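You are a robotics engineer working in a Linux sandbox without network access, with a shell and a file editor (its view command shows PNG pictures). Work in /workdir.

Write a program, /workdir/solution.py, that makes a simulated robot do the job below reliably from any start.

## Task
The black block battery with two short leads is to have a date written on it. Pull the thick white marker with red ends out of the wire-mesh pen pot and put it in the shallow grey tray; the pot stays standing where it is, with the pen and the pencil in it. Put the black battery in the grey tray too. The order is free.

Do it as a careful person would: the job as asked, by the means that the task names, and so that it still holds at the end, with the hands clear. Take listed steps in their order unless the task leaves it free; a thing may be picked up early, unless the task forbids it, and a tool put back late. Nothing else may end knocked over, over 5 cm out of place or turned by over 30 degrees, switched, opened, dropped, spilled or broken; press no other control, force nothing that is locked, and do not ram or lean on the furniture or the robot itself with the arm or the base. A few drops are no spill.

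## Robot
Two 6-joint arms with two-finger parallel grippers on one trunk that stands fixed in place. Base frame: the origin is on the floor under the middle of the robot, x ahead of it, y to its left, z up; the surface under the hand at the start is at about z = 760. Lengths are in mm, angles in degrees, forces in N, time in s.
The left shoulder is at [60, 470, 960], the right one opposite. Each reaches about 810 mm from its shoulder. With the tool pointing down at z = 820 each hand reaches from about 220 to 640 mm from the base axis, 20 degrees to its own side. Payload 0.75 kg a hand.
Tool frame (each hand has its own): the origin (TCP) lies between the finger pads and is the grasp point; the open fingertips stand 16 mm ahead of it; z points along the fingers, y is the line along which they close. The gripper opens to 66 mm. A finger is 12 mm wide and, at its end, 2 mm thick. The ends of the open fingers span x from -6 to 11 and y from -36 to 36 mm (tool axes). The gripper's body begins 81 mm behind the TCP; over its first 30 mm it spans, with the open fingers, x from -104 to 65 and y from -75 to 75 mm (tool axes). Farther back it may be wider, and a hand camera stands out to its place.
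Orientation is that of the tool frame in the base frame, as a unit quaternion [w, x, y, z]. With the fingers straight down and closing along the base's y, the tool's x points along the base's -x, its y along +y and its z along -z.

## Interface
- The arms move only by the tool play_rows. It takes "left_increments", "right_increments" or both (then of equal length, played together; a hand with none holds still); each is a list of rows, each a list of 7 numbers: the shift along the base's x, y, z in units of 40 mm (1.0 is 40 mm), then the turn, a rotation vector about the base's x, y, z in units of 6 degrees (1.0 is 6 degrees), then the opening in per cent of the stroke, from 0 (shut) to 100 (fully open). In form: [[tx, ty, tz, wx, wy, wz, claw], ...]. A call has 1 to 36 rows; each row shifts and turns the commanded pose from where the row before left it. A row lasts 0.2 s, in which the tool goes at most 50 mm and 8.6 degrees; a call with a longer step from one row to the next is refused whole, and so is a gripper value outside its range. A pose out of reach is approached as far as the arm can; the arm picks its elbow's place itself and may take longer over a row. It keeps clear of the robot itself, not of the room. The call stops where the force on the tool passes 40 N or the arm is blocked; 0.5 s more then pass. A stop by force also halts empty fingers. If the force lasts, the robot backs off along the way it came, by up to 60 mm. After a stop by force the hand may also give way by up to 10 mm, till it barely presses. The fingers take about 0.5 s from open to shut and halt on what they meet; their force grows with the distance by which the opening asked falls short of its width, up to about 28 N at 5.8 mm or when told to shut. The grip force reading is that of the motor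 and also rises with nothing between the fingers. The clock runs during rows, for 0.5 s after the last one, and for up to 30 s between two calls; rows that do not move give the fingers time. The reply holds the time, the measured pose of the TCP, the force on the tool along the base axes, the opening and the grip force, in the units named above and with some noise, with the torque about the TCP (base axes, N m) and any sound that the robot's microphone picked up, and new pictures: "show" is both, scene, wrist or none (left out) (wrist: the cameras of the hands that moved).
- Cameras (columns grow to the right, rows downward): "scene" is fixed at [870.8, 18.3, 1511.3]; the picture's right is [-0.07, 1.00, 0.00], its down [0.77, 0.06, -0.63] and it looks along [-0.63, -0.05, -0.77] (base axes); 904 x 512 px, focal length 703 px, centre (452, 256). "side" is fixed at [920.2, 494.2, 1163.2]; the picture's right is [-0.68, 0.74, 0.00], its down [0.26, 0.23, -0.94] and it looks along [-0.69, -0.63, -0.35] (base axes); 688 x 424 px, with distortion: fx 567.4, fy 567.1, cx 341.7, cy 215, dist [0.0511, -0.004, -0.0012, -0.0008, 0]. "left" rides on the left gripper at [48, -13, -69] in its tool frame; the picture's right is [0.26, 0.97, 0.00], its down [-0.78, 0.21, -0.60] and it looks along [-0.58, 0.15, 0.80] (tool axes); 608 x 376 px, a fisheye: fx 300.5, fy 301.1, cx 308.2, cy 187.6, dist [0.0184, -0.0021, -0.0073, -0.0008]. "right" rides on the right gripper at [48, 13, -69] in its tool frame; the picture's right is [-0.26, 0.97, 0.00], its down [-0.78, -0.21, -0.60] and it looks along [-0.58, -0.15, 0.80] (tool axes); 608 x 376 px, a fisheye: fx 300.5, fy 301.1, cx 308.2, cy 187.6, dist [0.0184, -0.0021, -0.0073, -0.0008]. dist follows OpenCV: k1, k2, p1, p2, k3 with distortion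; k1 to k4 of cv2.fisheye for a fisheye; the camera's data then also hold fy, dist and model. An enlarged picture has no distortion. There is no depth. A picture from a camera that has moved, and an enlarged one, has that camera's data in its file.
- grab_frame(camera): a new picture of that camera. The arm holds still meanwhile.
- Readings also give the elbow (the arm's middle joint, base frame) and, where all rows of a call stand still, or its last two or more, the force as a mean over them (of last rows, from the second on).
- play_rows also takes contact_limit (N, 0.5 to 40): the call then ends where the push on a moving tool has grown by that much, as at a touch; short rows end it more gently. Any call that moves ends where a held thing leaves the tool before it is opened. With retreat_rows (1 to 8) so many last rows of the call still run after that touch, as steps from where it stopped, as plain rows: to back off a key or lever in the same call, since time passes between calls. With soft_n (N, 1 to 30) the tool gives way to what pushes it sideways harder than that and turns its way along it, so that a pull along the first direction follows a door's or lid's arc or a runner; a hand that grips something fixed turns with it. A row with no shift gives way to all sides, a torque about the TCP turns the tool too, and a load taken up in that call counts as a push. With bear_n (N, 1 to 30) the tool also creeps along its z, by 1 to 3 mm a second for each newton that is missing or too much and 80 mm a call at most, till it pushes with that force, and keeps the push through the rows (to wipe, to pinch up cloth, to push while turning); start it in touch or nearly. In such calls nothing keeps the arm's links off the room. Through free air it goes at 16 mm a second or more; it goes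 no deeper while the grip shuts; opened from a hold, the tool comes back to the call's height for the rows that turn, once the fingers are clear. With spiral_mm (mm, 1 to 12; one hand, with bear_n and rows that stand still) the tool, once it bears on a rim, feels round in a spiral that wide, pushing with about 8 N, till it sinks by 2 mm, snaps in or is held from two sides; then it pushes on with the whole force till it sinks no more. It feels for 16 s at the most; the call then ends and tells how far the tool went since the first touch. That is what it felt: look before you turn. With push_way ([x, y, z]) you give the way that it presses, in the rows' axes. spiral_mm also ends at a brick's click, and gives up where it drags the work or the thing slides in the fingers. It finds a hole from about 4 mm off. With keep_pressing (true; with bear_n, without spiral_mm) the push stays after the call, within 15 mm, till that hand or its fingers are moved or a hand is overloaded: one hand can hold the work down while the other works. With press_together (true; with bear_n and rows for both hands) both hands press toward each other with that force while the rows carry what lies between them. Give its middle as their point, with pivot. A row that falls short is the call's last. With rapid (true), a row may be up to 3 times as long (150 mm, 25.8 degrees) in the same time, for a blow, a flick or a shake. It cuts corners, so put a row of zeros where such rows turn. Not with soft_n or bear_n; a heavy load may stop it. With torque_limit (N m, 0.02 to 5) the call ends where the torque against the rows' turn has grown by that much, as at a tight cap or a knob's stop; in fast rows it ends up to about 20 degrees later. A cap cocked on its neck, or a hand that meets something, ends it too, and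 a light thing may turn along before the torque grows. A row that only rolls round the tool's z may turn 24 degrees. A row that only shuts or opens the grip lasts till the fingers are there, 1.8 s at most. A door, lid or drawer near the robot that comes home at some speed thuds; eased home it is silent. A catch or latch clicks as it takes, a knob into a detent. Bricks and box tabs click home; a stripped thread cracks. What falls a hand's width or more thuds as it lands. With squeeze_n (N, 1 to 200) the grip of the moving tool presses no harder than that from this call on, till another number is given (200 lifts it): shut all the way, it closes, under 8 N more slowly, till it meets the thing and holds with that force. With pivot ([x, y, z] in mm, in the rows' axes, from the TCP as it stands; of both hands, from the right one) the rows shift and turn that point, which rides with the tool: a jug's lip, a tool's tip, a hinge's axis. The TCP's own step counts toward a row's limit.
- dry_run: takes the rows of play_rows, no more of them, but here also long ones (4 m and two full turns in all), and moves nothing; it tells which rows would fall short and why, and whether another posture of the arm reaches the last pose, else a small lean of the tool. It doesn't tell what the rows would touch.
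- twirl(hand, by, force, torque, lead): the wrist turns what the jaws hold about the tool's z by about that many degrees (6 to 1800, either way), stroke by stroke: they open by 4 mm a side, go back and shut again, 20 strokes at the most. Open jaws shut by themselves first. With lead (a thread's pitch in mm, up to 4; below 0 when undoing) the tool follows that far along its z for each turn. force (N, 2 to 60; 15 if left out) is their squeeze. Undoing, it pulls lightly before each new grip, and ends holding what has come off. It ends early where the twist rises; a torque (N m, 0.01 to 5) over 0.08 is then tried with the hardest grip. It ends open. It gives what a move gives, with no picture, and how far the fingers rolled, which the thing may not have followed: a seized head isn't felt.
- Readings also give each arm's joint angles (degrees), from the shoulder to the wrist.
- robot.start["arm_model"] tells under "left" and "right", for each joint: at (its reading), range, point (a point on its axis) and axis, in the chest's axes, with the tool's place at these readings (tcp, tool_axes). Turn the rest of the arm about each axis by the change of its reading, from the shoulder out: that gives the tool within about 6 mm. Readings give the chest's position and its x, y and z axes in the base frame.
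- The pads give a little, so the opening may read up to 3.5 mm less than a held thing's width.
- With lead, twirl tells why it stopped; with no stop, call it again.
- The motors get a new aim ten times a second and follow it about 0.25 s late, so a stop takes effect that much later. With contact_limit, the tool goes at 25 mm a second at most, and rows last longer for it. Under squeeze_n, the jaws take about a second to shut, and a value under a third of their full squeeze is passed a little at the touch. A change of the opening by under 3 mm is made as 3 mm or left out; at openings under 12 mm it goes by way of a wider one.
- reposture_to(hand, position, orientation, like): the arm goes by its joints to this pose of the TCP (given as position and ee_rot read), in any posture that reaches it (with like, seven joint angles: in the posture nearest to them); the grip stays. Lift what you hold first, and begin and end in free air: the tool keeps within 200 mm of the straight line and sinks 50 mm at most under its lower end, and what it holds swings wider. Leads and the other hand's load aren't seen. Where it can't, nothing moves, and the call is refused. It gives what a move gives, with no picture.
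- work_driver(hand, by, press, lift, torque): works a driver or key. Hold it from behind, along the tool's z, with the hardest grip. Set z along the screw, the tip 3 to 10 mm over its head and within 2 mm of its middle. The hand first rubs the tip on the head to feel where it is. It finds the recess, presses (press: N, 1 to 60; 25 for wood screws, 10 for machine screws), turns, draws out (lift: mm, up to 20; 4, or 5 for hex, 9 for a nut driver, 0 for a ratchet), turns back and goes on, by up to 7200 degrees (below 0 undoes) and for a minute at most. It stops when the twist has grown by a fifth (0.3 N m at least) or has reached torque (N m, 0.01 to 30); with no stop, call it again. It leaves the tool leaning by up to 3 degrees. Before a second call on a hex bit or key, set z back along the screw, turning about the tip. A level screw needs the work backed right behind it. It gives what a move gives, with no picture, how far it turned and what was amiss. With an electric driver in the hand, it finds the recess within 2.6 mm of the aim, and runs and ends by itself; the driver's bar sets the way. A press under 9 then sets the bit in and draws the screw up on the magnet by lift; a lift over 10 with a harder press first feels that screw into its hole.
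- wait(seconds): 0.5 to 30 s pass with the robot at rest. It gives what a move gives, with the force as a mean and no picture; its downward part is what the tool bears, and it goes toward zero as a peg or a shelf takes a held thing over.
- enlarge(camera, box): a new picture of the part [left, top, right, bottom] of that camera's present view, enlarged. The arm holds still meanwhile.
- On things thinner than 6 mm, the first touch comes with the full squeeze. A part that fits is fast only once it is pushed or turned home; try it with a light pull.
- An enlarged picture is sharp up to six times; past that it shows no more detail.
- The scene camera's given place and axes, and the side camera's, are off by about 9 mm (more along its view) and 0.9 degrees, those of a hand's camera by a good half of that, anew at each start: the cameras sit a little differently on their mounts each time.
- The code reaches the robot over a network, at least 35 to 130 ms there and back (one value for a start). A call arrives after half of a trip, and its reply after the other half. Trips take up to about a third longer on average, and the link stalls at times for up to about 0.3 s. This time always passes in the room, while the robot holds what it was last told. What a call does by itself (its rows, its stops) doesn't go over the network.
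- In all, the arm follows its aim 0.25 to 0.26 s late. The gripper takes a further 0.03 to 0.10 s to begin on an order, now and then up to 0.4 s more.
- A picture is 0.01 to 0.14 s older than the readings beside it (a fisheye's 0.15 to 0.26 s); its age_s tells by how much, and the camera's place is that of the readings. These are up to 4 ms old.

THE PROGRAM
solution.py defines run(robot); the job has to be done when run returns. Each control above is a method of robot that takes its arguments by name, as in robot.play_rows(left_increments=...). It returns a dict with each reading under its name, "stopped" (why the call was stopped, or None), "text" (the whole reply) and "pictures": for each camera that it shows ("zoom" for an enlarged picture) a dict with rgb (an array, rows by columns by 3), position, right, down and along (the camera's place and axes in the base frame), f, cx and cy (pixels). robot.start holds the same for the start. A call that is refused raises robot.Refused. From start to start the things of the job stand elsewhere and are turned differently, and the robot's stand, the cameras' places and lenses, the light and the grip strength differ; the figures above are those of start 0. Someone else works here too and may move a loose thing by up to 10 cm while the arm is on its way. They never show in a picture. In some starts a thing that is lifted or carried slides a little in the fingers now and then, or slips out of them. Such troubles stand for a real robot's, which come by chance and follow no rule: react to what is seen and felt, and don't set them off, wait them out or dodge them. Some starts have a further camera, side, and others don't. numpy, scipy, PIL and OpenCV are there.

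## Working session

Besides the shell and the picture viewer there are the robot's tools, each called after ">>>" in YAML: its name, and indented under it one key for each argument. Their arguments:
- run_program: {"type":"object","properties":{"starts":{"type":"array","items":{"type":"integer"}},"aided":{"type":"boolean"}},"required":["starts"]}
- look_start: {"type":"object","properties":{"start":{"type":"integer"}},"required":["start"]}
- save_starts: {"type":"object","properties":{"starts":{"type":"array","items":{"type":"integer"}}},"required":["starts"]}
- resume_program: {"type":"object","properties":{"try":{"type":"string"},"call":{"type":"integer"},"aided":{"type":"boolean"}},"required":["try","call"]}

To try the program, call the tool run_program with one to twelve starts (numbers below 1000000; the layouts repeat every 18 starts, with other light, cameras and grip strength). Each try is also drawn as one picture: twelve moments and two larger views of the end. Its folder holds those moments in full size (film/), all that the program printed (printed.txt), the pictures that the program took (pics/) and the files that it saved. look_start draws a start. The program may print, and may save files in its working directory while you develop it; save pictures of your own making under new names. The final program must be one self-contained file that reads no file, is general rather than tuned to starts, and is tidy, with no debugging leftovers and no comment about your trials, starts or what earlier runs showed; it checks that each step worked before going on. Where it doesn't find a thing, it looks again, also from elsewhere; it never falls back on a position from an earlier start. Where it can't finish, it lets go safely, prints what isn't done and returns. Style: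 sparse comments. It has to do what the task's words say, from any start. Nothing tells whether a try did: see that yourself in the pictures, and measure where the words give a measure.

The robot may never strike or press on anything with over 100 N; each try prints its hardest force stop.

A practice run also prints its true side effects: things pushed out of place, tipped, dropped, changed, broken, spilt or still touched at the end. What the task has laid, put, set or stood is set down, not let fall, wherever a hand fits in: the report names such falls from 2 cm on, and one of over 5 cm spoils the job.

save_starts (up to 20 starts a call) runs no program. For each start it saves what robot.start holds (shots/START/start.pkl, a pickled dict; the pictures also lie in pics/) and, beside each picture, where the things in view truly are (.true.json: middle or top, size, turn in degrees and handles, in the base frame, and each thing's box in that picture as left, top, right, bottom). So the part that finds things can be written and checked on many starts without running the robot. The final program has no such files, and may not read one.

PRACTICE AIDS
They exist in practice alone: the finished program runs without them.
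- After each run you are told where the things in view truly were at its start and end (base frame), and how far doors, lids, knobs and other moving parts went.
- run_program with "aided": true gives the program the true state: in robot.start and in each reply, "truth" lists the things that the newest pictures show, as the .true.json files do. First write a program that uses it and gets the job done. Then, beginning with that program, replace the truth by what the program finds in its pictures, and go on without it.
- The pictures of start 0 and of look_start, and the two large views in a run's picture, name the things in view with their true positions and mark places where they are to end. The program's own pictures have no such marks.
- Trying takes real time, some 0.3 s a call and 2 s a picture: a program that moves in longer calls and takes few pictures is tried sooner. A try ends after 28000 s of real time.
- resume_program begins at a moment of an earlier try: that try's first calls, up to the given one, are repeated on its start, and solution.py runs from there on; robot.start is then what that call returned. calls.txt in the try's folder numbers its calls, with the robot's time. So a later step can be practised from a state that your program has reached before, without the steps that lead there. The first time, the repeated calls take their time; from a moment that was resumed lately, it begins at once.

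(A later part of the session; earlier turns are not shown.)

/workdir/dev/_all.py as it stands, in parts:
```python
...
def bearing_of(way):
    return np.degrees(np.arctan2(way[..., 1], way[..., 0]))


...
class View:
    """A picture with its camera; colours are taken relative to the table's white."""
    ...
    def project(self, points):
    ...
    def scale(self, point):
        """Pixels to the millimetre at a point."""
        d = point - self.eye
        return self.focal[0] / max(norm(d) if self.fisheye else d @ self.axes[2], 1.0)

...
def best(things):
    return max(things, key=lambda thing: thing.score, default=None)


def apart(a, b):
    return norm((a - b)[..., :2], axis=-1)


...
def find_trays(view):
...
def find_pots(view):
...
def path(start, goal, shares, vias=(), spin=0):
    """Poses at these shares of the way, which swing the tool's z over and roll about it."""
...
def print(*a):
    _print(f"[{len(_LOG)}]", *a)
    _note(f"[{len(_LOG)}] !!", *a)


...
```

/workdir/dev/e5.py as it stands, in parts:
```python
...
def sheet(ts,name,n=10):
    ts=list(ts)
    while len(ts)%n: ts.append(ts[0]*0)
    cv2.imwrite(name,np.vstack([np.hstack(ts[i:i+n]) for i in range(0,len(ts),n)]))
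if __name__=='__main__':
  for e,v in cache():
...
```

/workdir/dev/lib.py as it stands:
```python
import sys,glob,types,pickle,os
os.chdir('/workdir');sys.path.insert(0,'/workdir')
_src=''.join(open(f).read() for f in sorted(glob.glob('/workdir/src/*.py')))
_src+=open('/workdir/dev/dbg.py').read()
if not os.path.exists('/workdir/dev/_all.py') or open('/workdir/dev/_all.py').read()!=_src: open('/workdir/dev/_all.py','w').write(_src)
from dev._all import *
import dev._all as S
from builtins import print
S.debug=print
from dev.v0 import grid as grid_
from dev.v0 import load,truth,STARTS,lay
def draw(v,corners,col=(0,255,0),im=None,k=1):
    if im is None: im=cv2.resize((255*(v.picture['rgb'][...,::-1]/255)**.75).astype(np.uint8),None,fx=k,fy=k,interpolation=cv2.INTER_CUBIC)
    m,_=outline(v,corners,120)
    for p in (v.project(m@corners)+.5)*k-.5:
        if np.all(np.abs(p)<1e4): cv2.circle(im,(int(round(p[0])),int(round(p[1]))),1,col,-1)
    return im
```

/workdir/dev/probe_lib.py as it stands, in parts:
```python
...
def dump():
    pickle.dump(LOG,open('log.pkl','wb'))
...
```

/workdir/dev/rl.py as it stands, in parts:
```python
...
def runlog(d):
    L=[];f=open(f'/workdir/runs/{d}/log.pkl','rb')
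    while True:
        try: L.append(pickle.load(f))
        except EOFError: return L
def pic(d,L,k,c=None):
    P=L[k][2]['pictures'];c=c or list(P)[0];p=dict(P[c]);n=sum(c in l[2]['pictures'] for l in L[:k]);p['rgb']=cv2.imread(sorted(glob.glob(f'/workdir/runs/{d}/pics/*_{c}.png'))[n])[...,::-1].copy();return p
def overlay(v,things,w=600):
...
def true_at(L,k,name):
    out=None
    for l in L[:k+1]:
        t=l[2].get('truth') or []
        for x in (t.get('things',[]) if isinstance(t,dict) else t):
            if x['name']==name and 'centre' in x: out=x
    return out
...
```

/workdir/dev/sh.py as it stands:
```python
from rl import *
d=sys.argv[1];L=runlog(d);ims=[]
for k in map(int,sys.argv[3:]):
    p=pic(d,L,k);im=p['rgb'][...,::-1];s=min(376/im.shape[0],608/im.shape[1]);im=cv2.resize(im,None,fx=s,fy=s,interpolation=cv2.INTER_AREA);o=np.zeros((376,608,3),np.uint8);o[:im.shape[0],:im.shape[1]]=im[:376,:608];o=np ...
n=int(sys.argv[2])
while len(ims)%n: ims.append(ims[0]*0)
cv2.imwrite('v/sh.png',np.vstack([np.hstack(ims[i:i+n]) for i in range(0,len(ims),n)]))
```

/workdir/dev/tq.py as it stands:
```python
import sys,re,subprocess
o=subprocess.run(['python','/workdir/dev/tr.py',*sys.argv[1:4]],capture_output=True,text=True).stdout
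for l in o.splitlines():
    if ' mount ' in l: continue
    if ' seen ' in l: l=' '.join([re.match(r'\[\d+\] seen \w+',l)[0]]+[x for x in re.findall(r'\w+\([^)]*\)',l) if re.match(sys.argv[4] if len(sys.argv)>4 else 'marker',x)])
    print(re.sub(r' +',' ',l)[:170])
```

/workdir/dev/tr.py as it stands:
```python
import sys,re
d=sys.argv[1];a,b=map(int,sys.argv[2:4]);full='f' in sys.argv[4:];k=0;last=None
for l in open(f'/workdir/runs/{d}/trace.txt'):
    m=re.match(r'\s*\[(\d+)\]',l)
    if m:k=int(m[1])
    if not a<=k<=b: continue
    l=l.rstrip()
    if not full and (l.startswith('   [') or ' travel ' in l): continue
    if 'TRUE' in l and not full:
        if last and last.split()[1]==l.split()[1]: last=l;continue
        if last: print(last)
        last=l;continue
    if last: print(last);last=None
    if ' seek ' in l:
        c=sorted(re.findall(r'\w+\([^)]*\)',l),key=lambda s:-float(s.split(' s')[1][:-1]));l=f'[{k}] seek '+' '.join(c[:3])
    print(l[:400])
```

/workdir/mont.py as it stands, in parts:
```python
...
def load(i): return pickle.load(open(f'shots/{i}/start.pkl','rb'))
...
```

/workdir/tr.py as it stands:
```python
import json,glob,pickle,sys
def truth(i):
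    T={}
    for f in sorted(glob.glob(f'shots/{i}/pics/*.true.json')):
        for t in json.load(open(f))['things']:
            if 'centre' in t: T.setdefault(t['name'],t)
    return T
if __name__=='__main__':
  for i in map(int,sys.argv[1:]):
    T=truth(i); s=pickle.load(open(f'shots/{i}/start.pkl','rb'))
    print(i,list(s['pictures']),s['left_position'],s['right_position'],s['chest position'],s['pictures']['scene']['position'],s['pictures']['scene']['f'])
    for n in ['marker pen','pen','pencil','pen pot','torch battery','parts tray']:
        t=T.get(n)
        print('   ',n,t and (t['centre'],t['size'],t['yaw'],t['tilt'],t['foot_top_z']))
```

View /workdir/v/sh.png

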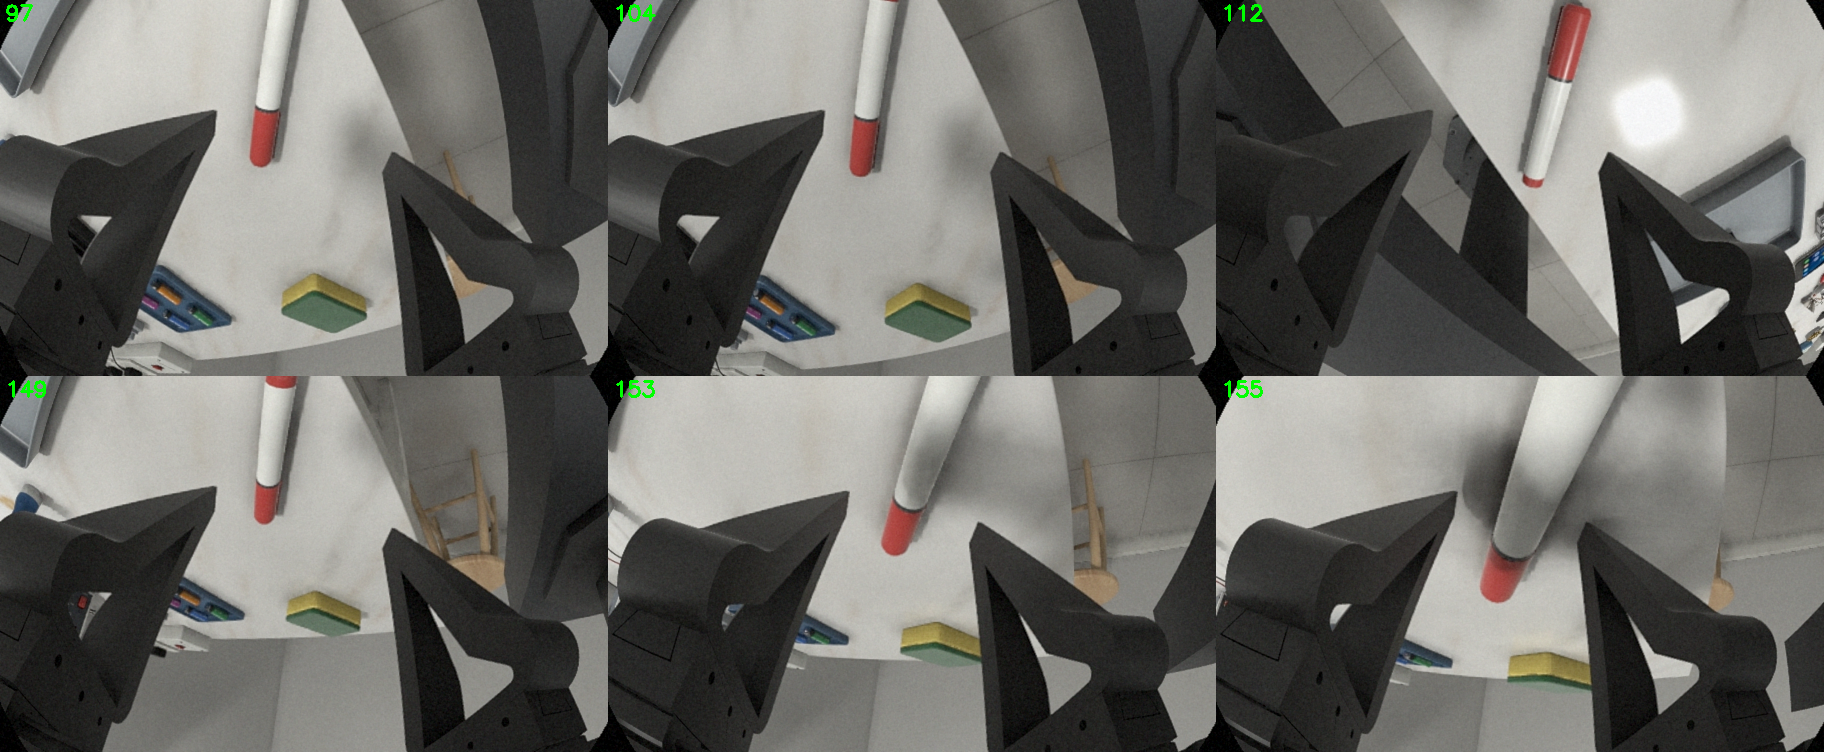

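```bash
cd /workdir && python dev/tq.py 018_start217 76 135 'marker|batt'; echo; python dev/tq.py 018_start218 49 110; echo; python dev/tq.py 018_start212 48 85 'marker|pen'
```

```text
 TRUE marker pen [519. 11. 954.] yaw -177.0 tilt 88
INJECT 3 998.9
 TRUE marker pen [480. 251. 784.] yaw -16.0 tilt 56
[78] !! Trying again: the marker has slipped out of the fingers
[85] seen scene battery(427,204,770 yaw-9 el0 s1.05)
[87] seen side
[89] seen None
[91] seen None
[93] seen None
[95] seen None
[98] seen None marker(475,250,774 yaw171 el-10 s0.50)
[98] plan left cost 21 44 tray [488. 268. 785.] z [-0.14 0.02 -0.99] y [0.16 0.99 0. ]
[101] seek marker(480,253,786 yaw161 el-0 s0.64)
[101] plan left cost 23 46 tray [484. 252. 780.] z [-0.13 0.04 -0.99] y [0.32 0.95 0. ]
[105] track marker(486,251,769 yaw162 el-1 s0.48) [ 5.4 -1.8 0.5] [-0.1 -0.8 0.4]
[105] miss [-4.6 -0. 38.3]
[107] track marker(487,250,770 yaw162 el-1 s0.40) [ 1.5 -1. 1.1] [-0.1 -0.5 0.1]
[107] miss [-3.3 -0.7 -0.1]
[109] touch -15.9 rise -18.6
 TRUE marker pen [481. 253. 784.] yaw -16.0 tilt 55
[110] width 12.2
 TRUE marker pen [473. 256. 805.] yaw -16.0 tilt 55
 TRUE parts tray [450. 215. 772.] yaw -99.0 tilt 0
 TRUE marker pen [460. 221. 844.] yaw 118.0 tilt 57
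[114] tray tray(449,215,767 yaw79 el1 s0.95) [-0.9 3.3 -5.9] [ 0.6 -1.8 -2.1]
[114] goal [451. 230. 781.] [451. 229. 773.] z [ 0.06 -0.13 -0.99] 34.0
 TRUE marker pen [457. 225. 784.] yaw 117.0 tilt 55
 TRUE torch battery [436. 214. 774.] yaw -12.0 tilt 0
 TRUE parts tray [452. 214. 772.] yaw -99.0 tilt 0
[119] above 2.2
 TRUE marker pen [453. 227. 784.] yaw 116.0 tilt 56
 TRUE torch battery [432. 216. 774.] yaw -11.0 tilt 0
 TRUE parts tray [448. 216. 772.] yaw -99.0 tilt 0
 TRUE marker pen [445. 222. 781.] yaw 117.0 tilt 48
 TRUE torch battery [427. 211. 774.] yaw -14.0 tilt 0
 TRUE parts tray [455. 220. 772.] yaw -100.0 tilt 0
[128] seen scene marker(441,217,773 yaw-59 el10 s0.79)
[132] seen side battery(433,188,770 yaw168 el-0 s0.83) battery(715,167,770 yaw13 el0 s0.61)
[132] !! Both lie in the tray.

INJECT 2 992.1
 TRUE marker pen [589. 34. 768.] yaw -177.0 tilt 36
[51] !! Trying again: the marker has slipped out of the fingers
[58] seen scene marker(487,-51,824 yaw84 el65 s0.33)
[60] seen side
[62] seen None marker(611,26,776 yaw6 el5 s0.46)
[62] plan left cost 83 100 tray [585. 36. 797.] z [ 0.55 -0.18 -0.82] y [-0.1 0.96 -0.28]
[64] seek marker(599,19,773 yaw4 el4 s0.69) marker(774,-267,770 yaw163 el-3 s0.07) marker(716,-197,772 yaw-91 el-1 s0.00)
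[64] plan left cost 201 220 tray [587. 21. 794.] z [ 0.66 -0.17 -0.74] y [-0.07 0.96 -0.28]
[68] track marker(587,20,779 yaw-0 el3 s0.24) [-11.9 0.3 6. ] [-0.1 1.5 -4.2]
[68] !! Trying again: the marker is not before the fingers
[77] seen scene marker(487,-51,824 yaw84 el65 s0.33)
[79] seen side
[81] seen None marker(614,23,774 yaw5 el4 s0.45)
[83] seen None
[85] seen None
[87] seen None marker(627,19,775 yaw8 el6 s0.40)
[90] seen None
[92] seen None
[94] seen None
[96] seen None
[96] plan left cost 87 102 tray [589. 34. 795.] z [ 0.55 -0.19 -0.82] y [-0.08 0.96 -0.28]
[99] seek marker(600,19,773 yaw4 el4 s0.69) marker(778,-277,771 yaw166 el1 s0.05) marker(718,-203,775 yaw-80 el-1 s0.00)
[99] plan left cost 202 220 tray [588. 21. 794.] z [ 0.66 -0.16 -0.74] y [-0.07 0.96 -0.28]
[102] track marker(588,20,779 yaw-0 el3 s0.16) [-11.5 0.4 5.6] [-0. 1.3 -4.4]
[102] !! Trying again: the marker is not before the fingers
[110] seen scene marker(487,-51,824 yaw84 el65 s0.32)

[48] width 15.5
 TRUE marker pen [422. -88. 850.] yaw 130.0 tilt 90
INJECT 0 892.5
 TRUE marker pen [ 436. -100. 830.] yaw 151.0 tilt 79
[51] !! Trying again: the marker has slipped out of the fingers
[59] seen scene pen(434,-131,834 yaw-98 el81 s0.82) pencil(458,-123,849 yaw-45 el83 s0.78) marker(445,-105,828 yaw-18 el69 s0.40)
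[61] seen side pen(443,-80,825 yaw54 el59 s0.70) pencil(459,-86,849 yaw16 el81 s0.88)
[63] seen None
[65] seen None
[67] seen None
[69] seen None pen(499,-246,835 yaw134 el85 s0.43) pencil(508,-202,847 yaw97 el76 s0.39)
[72] seen None pen(430,-120,834 yaw-125 el78 s0.66) pencil(443,-114,849 yaw-106 el80 s0.76)
[74] seen None pen(417,-84,823 yaw58 el56 s0.58) pencil(397,-103,836 yaw-179 el57 s0.26)
[76] seen None
[78] seen None pen(419,-119,834 yaw-75 el82 s0.57) pencil(442,-107,848 yaw-20 el78 s0.32) marker(435,-86,831 yaw-29 el72 s0.40)
[78] plan left cost 61 77 tray [464. -99. 874.] z [ 0.22 -0.83 -0.52] y [-0.91 -0.37 0.2 ]
[81] seek marker(447,-97,832 yaw-29 el72 s1.00) marker(526,-44,846 yaw-29 el72 s0.15) marker(441,-118,870 yaw-29 el72 s0.10)
[81] plan left cost 58 70 tray [458. -98. 874.] z [ 0.09 -0.9 -0.43] y [-0.95 -0.2 0.24]
[84] track marker(445,-96,829 yaw-29 el72 s1.00) [-1.4 0.9 -1.4] [-0. 0. 0.]
[84] miss [-0.9 1.9 40.6]
```

```bash
cd /workdir && cat > dev/tp.py <<'EOF'
import sys;sys.path.insert(0,'/workdir/dev')
from rl import *
L=runlog(sys.argv[1]);last={}
for k,l in enumerate(L):
    t=l[2].get('truth') or []
    for x in (t.get('things',[]) if isinstance(t,dict) else t):
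        if x['name'] in sys.argv[2:] and 'centre' in x and norm(np.array(x['centre'])-last.get(x['name'],0))>1.5: last[x['name']]=np.array(x['centre']);print(k,x['name'],x.get('centre'),x.get('yaw'),x.get('tilt'),end='; ')
print()
EOF
python dev/tp.py 018_start212 pen pencil "pen pot"; python dev/tq.py 018_start212 84 100; for s in 213 214 215 219; do grep -A1 INJECT runs/018_start$s/trace.txt | head -1;  python dev/tr.py 018_start$s 40 200 | grep -A1 INJECT | tail -1; done; python dev/tr.py 013_start3 13 18 f | cut -c1-200; cd dev; python sh.py 018_start212 3 58 81 84 86
```

```text
0 pen [419.0, -128.0, 835.0] 92.0 97; 0 pencil [448.0, -116.0, 849.0] 151.0 96; 0 pen pot [420.0, -100.0, 809.0] -90.0 0; 51 pencil [446.0, -118.0, 849.0] 137.0 95; 87 pencil [449.0, -116.0, 847.0] 142.0 98; 87 pen [436.0, -124.0, 834.0] 163.0 93; 87 pen pot [424.0, -100.0, 809.0] -91.0 0; 88 pencil [448.0, -115.0, 846.0] 143.0 99; 90 pencil [447.0, -113.0, 843.0] 146.0 102; 90 pen [437.0, -121.0, 833.0] 169.0 93; 91 pencil [437.0, -108.0, 834.0] 149.0 110; 
[84] track marker(445,-96,829 yaw-29 el72 s1.00) [-1.4 0.9 -1.4] [-0. 0. 0.]
[84] miss [-0.9 1.9 40.6]
[86] track marker(444,-96,832 yaw-29 el72 s1.00) [-1. -0.1 1.2] [-0. 0. 0.]
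[86] miss [0.2 1.1 0.1]
 TRUE marker pen [ 440. -100. 830.] yaw 148.0 tilt 80
 TRUE pen pot [ 424. -100. 809.] yaw -91.0 tilt 0
[87] width 15.5
 TRUE marker pen [429. 154. 826.] yaw -46.0 tilt 107
[96] tray tray(412,133,775 yaw132 el-1 s1.00) [ 2.2 -3.1 3. ] [-0.6 -1.2 1.5]
[96] goal [398. 179. 785.] [430. 149. 776.] z [ 0.13 -0.12 -0.98] 46.0
INJECT 1 951.1
      TRUE marker pen [419. -89. 831.] yaw 15.0 tilt 90
INJECT 1 963.2
      TRUE marker pen [529.  14. 831.] yaw 17.0 tilt 90
INJECT 1 959.6
      TRUE marker pen [474. -39. 831.] yaw 18.0 tilt 90
INJECT 2 994.5
      TRUE marker pen [477.  48. 770.] yaw -135.0 tilt 72
   [13] t21.2 right at [ 482.3 -228.5  776.3] err [ 0.6  0.3 -0.3] [ 0.2 -0.1 -0.1] F [3.1, -0.6, 7.0] w 20.9 sl 86.0
[13] width 20.9
      TRUE torch battery [ 474. -223.  794.] yaw 14.0 tilt 2
   [14] t22.6 right at [ 474.1 -232.4  800.4] err [ -8.2  -3.9 -20.9] [-1.   2.2  0. ] F [-2.0, -2.2, -8.1] w 20.9 sl 94.0
      TRUE torch battery [ 484. -218.  799.] yaw 14.0 tilt 4
   [15] t23.7 right at [ 483.4 -226.8  820.5] err [ 1.1  1.7 -0.8] [-0.1  0.1  0. ] F [-3.5, -2.0, -9.6] w 20.9 sl 99.0
[15] travel right [ 483. -227.  821.] [348.  14. 826.] 797.0 ([[256.0, -186.0, 824.0]], 0)
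      TRUE torch battery [310.  24. 770.] yaw 125.0 tilt 180
   [16] t28.1 right at [355.5  13.1 843.3] err [ 7.4 -1.1 16.8] [ 2.1 -0.6 -0.3] F [3.5, 5.7, 0.5] w 0.0 sl 35.0 stopped in row 17 (right hand): the held thing left the tool
[16] !! Trying again: the battery has slipped out of the fingers
   [17] t29.3 right at [353.3  10.6 844. ] err [-2.2 -2.5 -7.3] [-0.6  0.6  0. ] F [-5.0, -6.1, -3.6] w 15.9 sl 35.0
   [18] t31.2 right at [354.9  11.5 925.4] err [ 1.6  2.1 -8.6] [-0.8  0.5  0.1] F [-4.3, -5.7, -9.4] w 15.9 sl 13.0
[18] travel right [355.  12. 925.] [ 302. -405. 1030.] 433.0 ([[328.0, -197.0, 978.0]], 0)
```

View /workdir/v/sh.png

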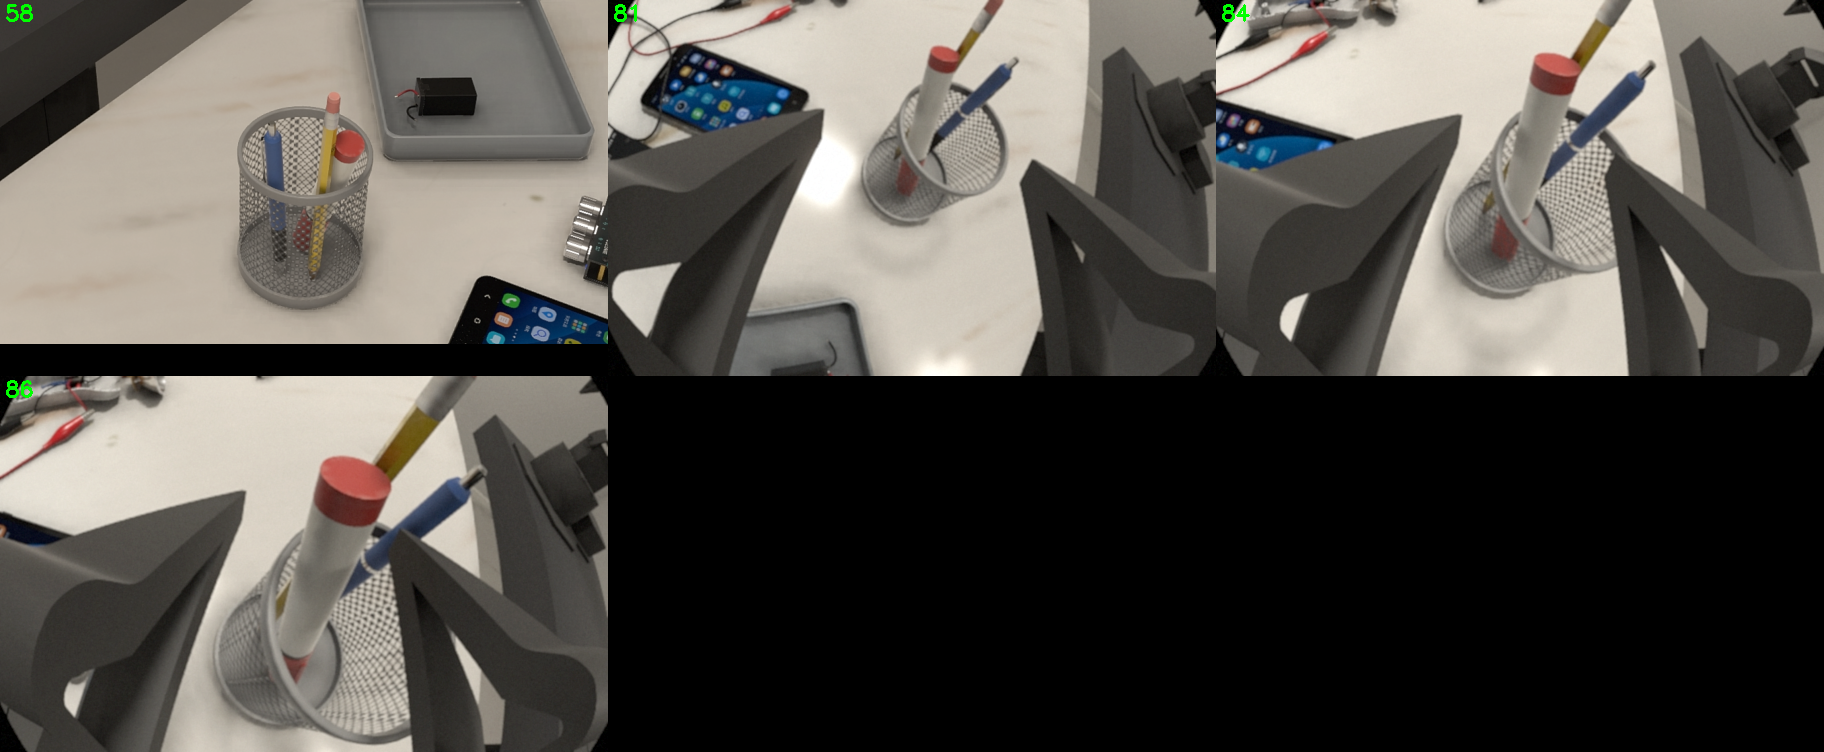

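```bash
cd /workdir/dev && python sh.py 018_start217 3 82 101 114 && cp ../v/sh.png ../v/a.png && python sh.py 018_start218 3 55 64 68 && cd .. && python -c "
import cv2,numpy as np
cv2.imwrite('v/sh.png',np.vstack([cv2.imread('v/a.png'),cv2.imread('v/sh.png')]))"; grep "^\[85\]\|^\[87\]\|^\[98\] seen" runs/018_start217/trace.txt; python dev/tp.py 018_start217 "torch battery"
```

```text
Traceback (most recent call last):
  File "/workdir/dev/sh.py", line 4, in <module>
    p=pic(d,L,k);im=p['rgb'][...,::-1];s=min(376/im.shape[0],608/im.shape[1]);im=cv2.resize(im,None,fx=s,fy=s,interpolation=cv2.INTER_AREA);o=np.zeros((376,608,3),np.uint8);o[:im.shape[0],:im.shape[1]]=im[:376,:608];o=np.uint8(255*(o/255)**.8);cv2.putText(o,str(k),(5,20),0,.7,(0,255,0),2);ims.append(o)
  File "/workdir/dev/rl.py", line 9, in pic
    P=L[k][2]['pictures'];c=c or list(P)[0];p=dict(P[c]);n=sum(c in l[2]['pictures'] for l in L[:k]);p['rgb']=cv2.imread(sorted(glob.glob(f'/workdir/runs/{d}/pics/*_{c}.png'))[n])[...,::-1].copy();return p
                                 ~~~~~~~^^^
IndexError: list index out of range
grep: runs/018_start217/trace.txt: No such file or directory
python3.13: can't open file '/workdir/dev/dev/tp.py': [Errno 2] No such file or directory
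```

View /workdir/v/sh.png

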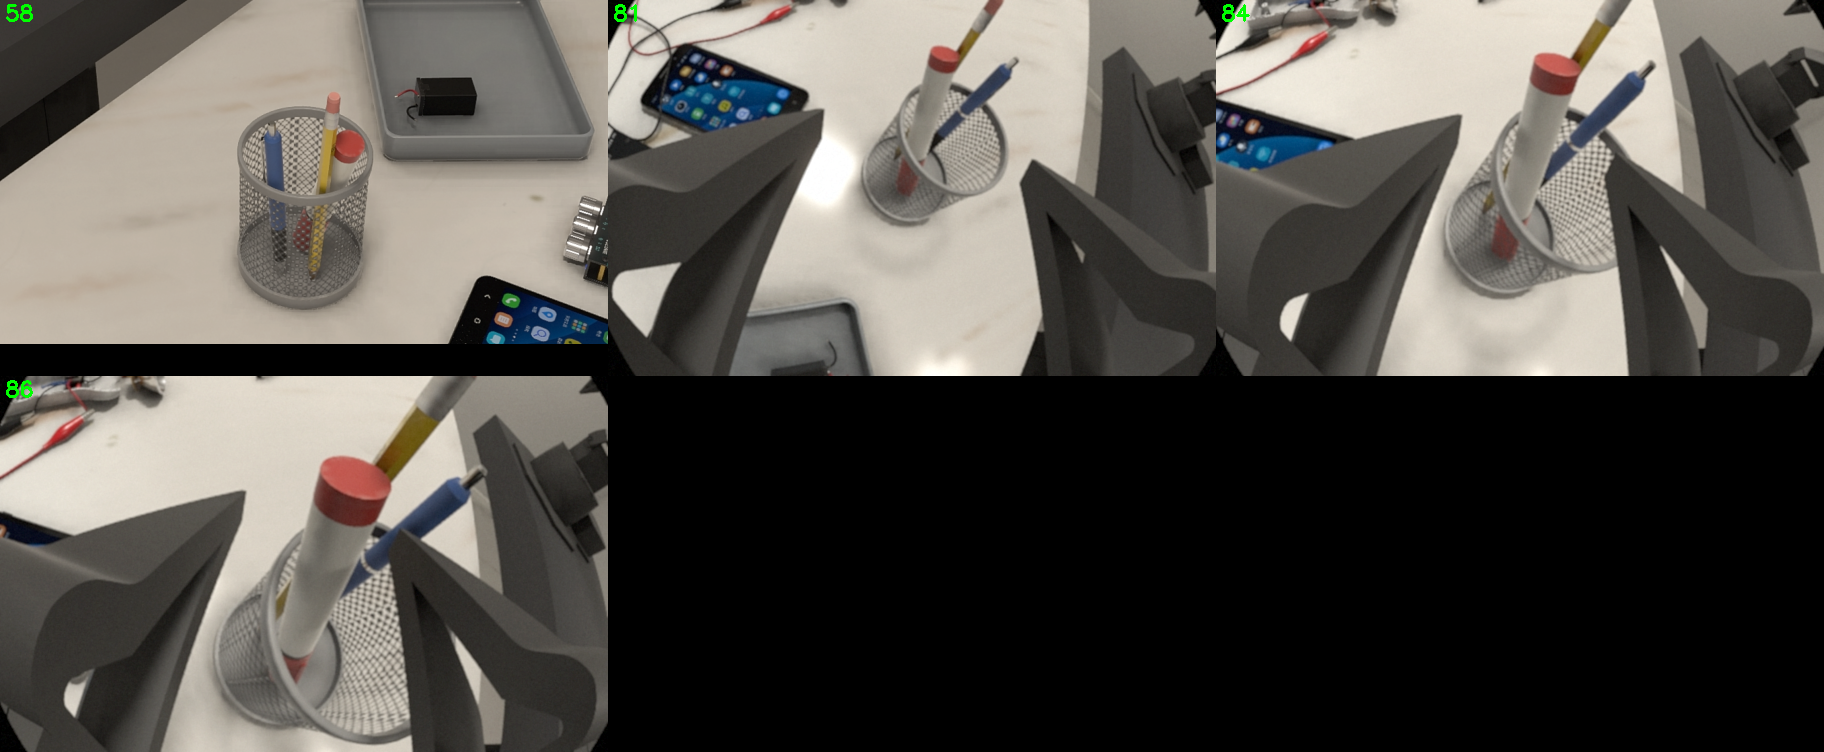

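```bash
cd /workdir; python dev/sh.py 018_start217 3 83 101 114 && cp v/sh.png v/a.png && python dev/sh.py 018_start218 3 56 64 68 && python -c "
import cv2,numpy as np
cv2.imwrite('v/sh.png',np.vstack([cv2.imread('v/a.png'),cv2.imread('v/sh.png')]))"; grep "^\[85\]\|^\[87\]\|^\[98\] seen" runs/018_start217/trace.txt; python dev/tp.py 018_start217 "torch battery"
```

```text
[85] seen scene pen(513,-30,834 yaw-24 el82 s0.48) pencil(550,-16,849 yaw-32 el82 s0.75) pot(522,0,809 yaw-10 el-0 s0.70) tray(422,198,772 yaw170 el-0 s0.44) battery(427,204,770 yaw-9 el0 s1.05)
[87] seen side pen(535,-43,835 yaw-135 el88 s0.60) pencil(565,-24,849 yaw48 el81 s0.71) pot(534,-11,809 yaw-10 el0 s0.83) tray(459,219,772 yaw81 el-0 s0.87)
[87] travel left [  60.  716. 1038.] [ 396.  201. 1010.] 615.0 ([[228.0, 458.0, 1024.0]], 0)
[98] seen None tray(438,211,772 yaw86 el-0 s0.50) marker(475,250,774 yaw171 el-10 s0.50)
0 torch battery [449.0, -176.0, 770.0] 107.0 0; 16 torch battery [447.0, -176.0, 770.0] 106.0 0; 17 torch battery [439.0, -180.0, 791.0] 106.0 3; 18 torch battery [446.0, -175.0, 814.0] 106.0 0; 19 torch battery [362.0, 41.0, 837.0] 84.0 0; 20 torch battery [358.0, 42.0, 826.0] 84.0 3; 21 torch battery [357.0, 39.0, 815.0] 84.0 3; 22 torch battery [357.0, 39.0, 799.0] 84.0 3; 23 torch battery [357.0, 40.0, 771.0] 84.0 3; 25 torch battery [355.0, 37.0, 771.0] 84.0 3; 45 torch battery [358.0, 36.0, 770.0] 83.0 0; 46 torch battery [351.0, 44.0, 788.0] 83.0 3; 47 torch battery [358.0, 34.0, 813.0] 83.0 0; 48 torch battery [427.0, 213.0, 836.0] -6.0 5; 49 torch battery [428.0, 220.0, 825.0] -7.0 1; 51 torch battery [438.0, 214.0, 826.0] -9.0 2; 52 torch battery [442.0, 217.0, 813.0] -9.0 1; 53 torch battery [443.0, 215.0, 801.0] -9.0 1; 54 torch battery [440.0, 217.0, 797.0] -9.0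 1; 55 torch battery [440.0, 216.0, 774.0] -9.0 1; 57 torch battery [436.0, 218.0, 774.0] -9.0 1; 118 torch battery [436.0, 214.0, 774.0] -12.0 0; 120 torch battery [432.0, 216.0, 774.0] -11.0 0; 121 torch battery [427.0, 211.0, 774.0] -14.0 0; 
```

View /workdir/v/sh.png

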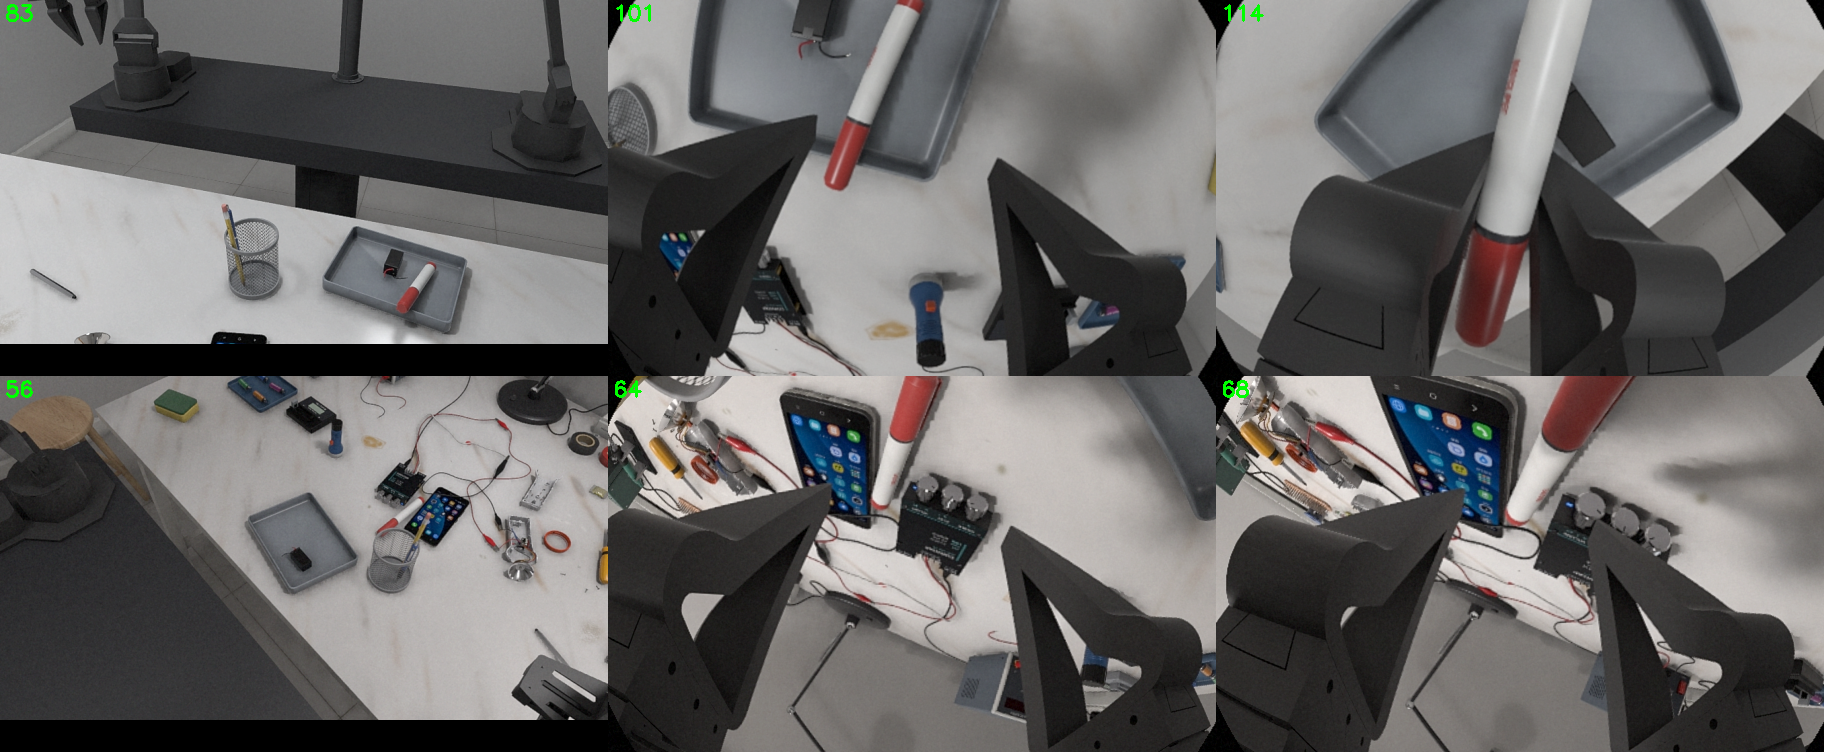

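```bash
cd /workdir/dev && cat > mf.py <<'EOF'
# caches fixed-camera frames of runs
from rl import *
os.makedirs('dev/fc',exist_ok=True)
for d in sorted(os.listdir('runs')):
    if d<'014' or not os.path.exists(f'runs/{d}/log.pkl') or os.path.exists(f'dev/fc/{d}.pkl'): continue
    L=runlog(d);seen=set();out=[]
    for k,l in enumerate(L):
        if l[0]=='grab_frame':
            cam=l[1]['camera'];T={n:true_at(L,k,n) for n in ('torch battery','marker pen','pen pot','parts tray')}
            if None in T.values(): continue
            key=(cam,str([np.round(np.array(t['centre'])/15) for t in T.values()]))
            if key in seen: continue
            seen.add(key);out.append(dict(d=d,k=k,cam=cam,picture=pic(d,L,k),T=T))
    pickle.dump(out,open(f'dev/fc/{d}.pkl','wb'))
EOF
cat > e9.py <<'EOF'
from e5 import *
from multiprocessing import Pool
cv2.setNumThreads(1)
def job(f):
    out=[]
    for e in pickle.load(open(f,'rb')):
        v=View(e['picture']);T=e['T']['parts tray'];g=best(find_trays(v));p=best(find_pots(v))
        if g is None: out.append((e['d'],e['k'],e['cam'],0,999,0,None));continue
        err=apart(g.centre,np.array(T['centre']));ye=abs((bearing_of(g.axis)-T['yaw']+90)%180-90)
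        rel=apart(g.centre-p.centre,np.array(T['centre'])-e['T']['pen pot']['centre']) if p and p.score>.5 else 0
        c=v.project(np.array(T['centre'],float));r=int(150*v.scale(g.centre));x,y=c.astype(int)
        im=overlay(v,[g],v.size[0]);K=200/(2*r);im=cv2.warpAffine(im,np.float32([[K,0,-(x-r)*K],[0,K,-(y-r)*K]]),(200,200))
        cv2.putText(im,f"{e['d'][1:3]}_{e['d'][9:]}:{e['k']} {e['cam']} {g.score:.2f}",(1,11),0,.42,(0,0,255),1)
        out.append((e['d'],e['k'],e['cam'],g.score,max(rel,err-25),ye,im))
    return out
if __name__=='__main__':
    R=sum(Pool(2).map(job,sorted(glob.glob('dev/fc/*.pkl'))),[])
    for cam in('scene','side'):
        r=[x for x in R if x[2]==cam];a=np.array([x[3:6] for x in r]);print(cam,len(r),np.percentile(a[:,0],[0,2,10,25,50]).round(2),np.percentile(a[:,1],[50,90,98,100]).round(),np.percentile(a[:,2],[50,90,98,100]).round(),'bad',((a[:,1]>18)|(a[:,2]>6)).sum())
    B=[x for x in sorted(R,key=lambda x:x[3]-.3*(x[4]>18 or x[5]>6)) if x[6] is not None];u={}
    for x in B: u.setdefault((x[0][9:],x[2]),x)
    sheet([x[6] for x in list(u.values())[:16]],'v/t.png',8)
EOF
export OMP_NUM_THREADS=1; python mf.py; time python e9.py
```

```text
scene 168 [0.   0.24 0.56 0.64 0.75] [  4.   9.  47. 999.] [ 0.  1.  3. 89.] bad 7
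side 37 [0.42 0.49 0.62 0.75 0.83] [ 6. 33. 49. 64.] [0. 1. 2. 3.] bad 8
real	0m48.554s
user	1m25.025s
sys	0m0.750s
```

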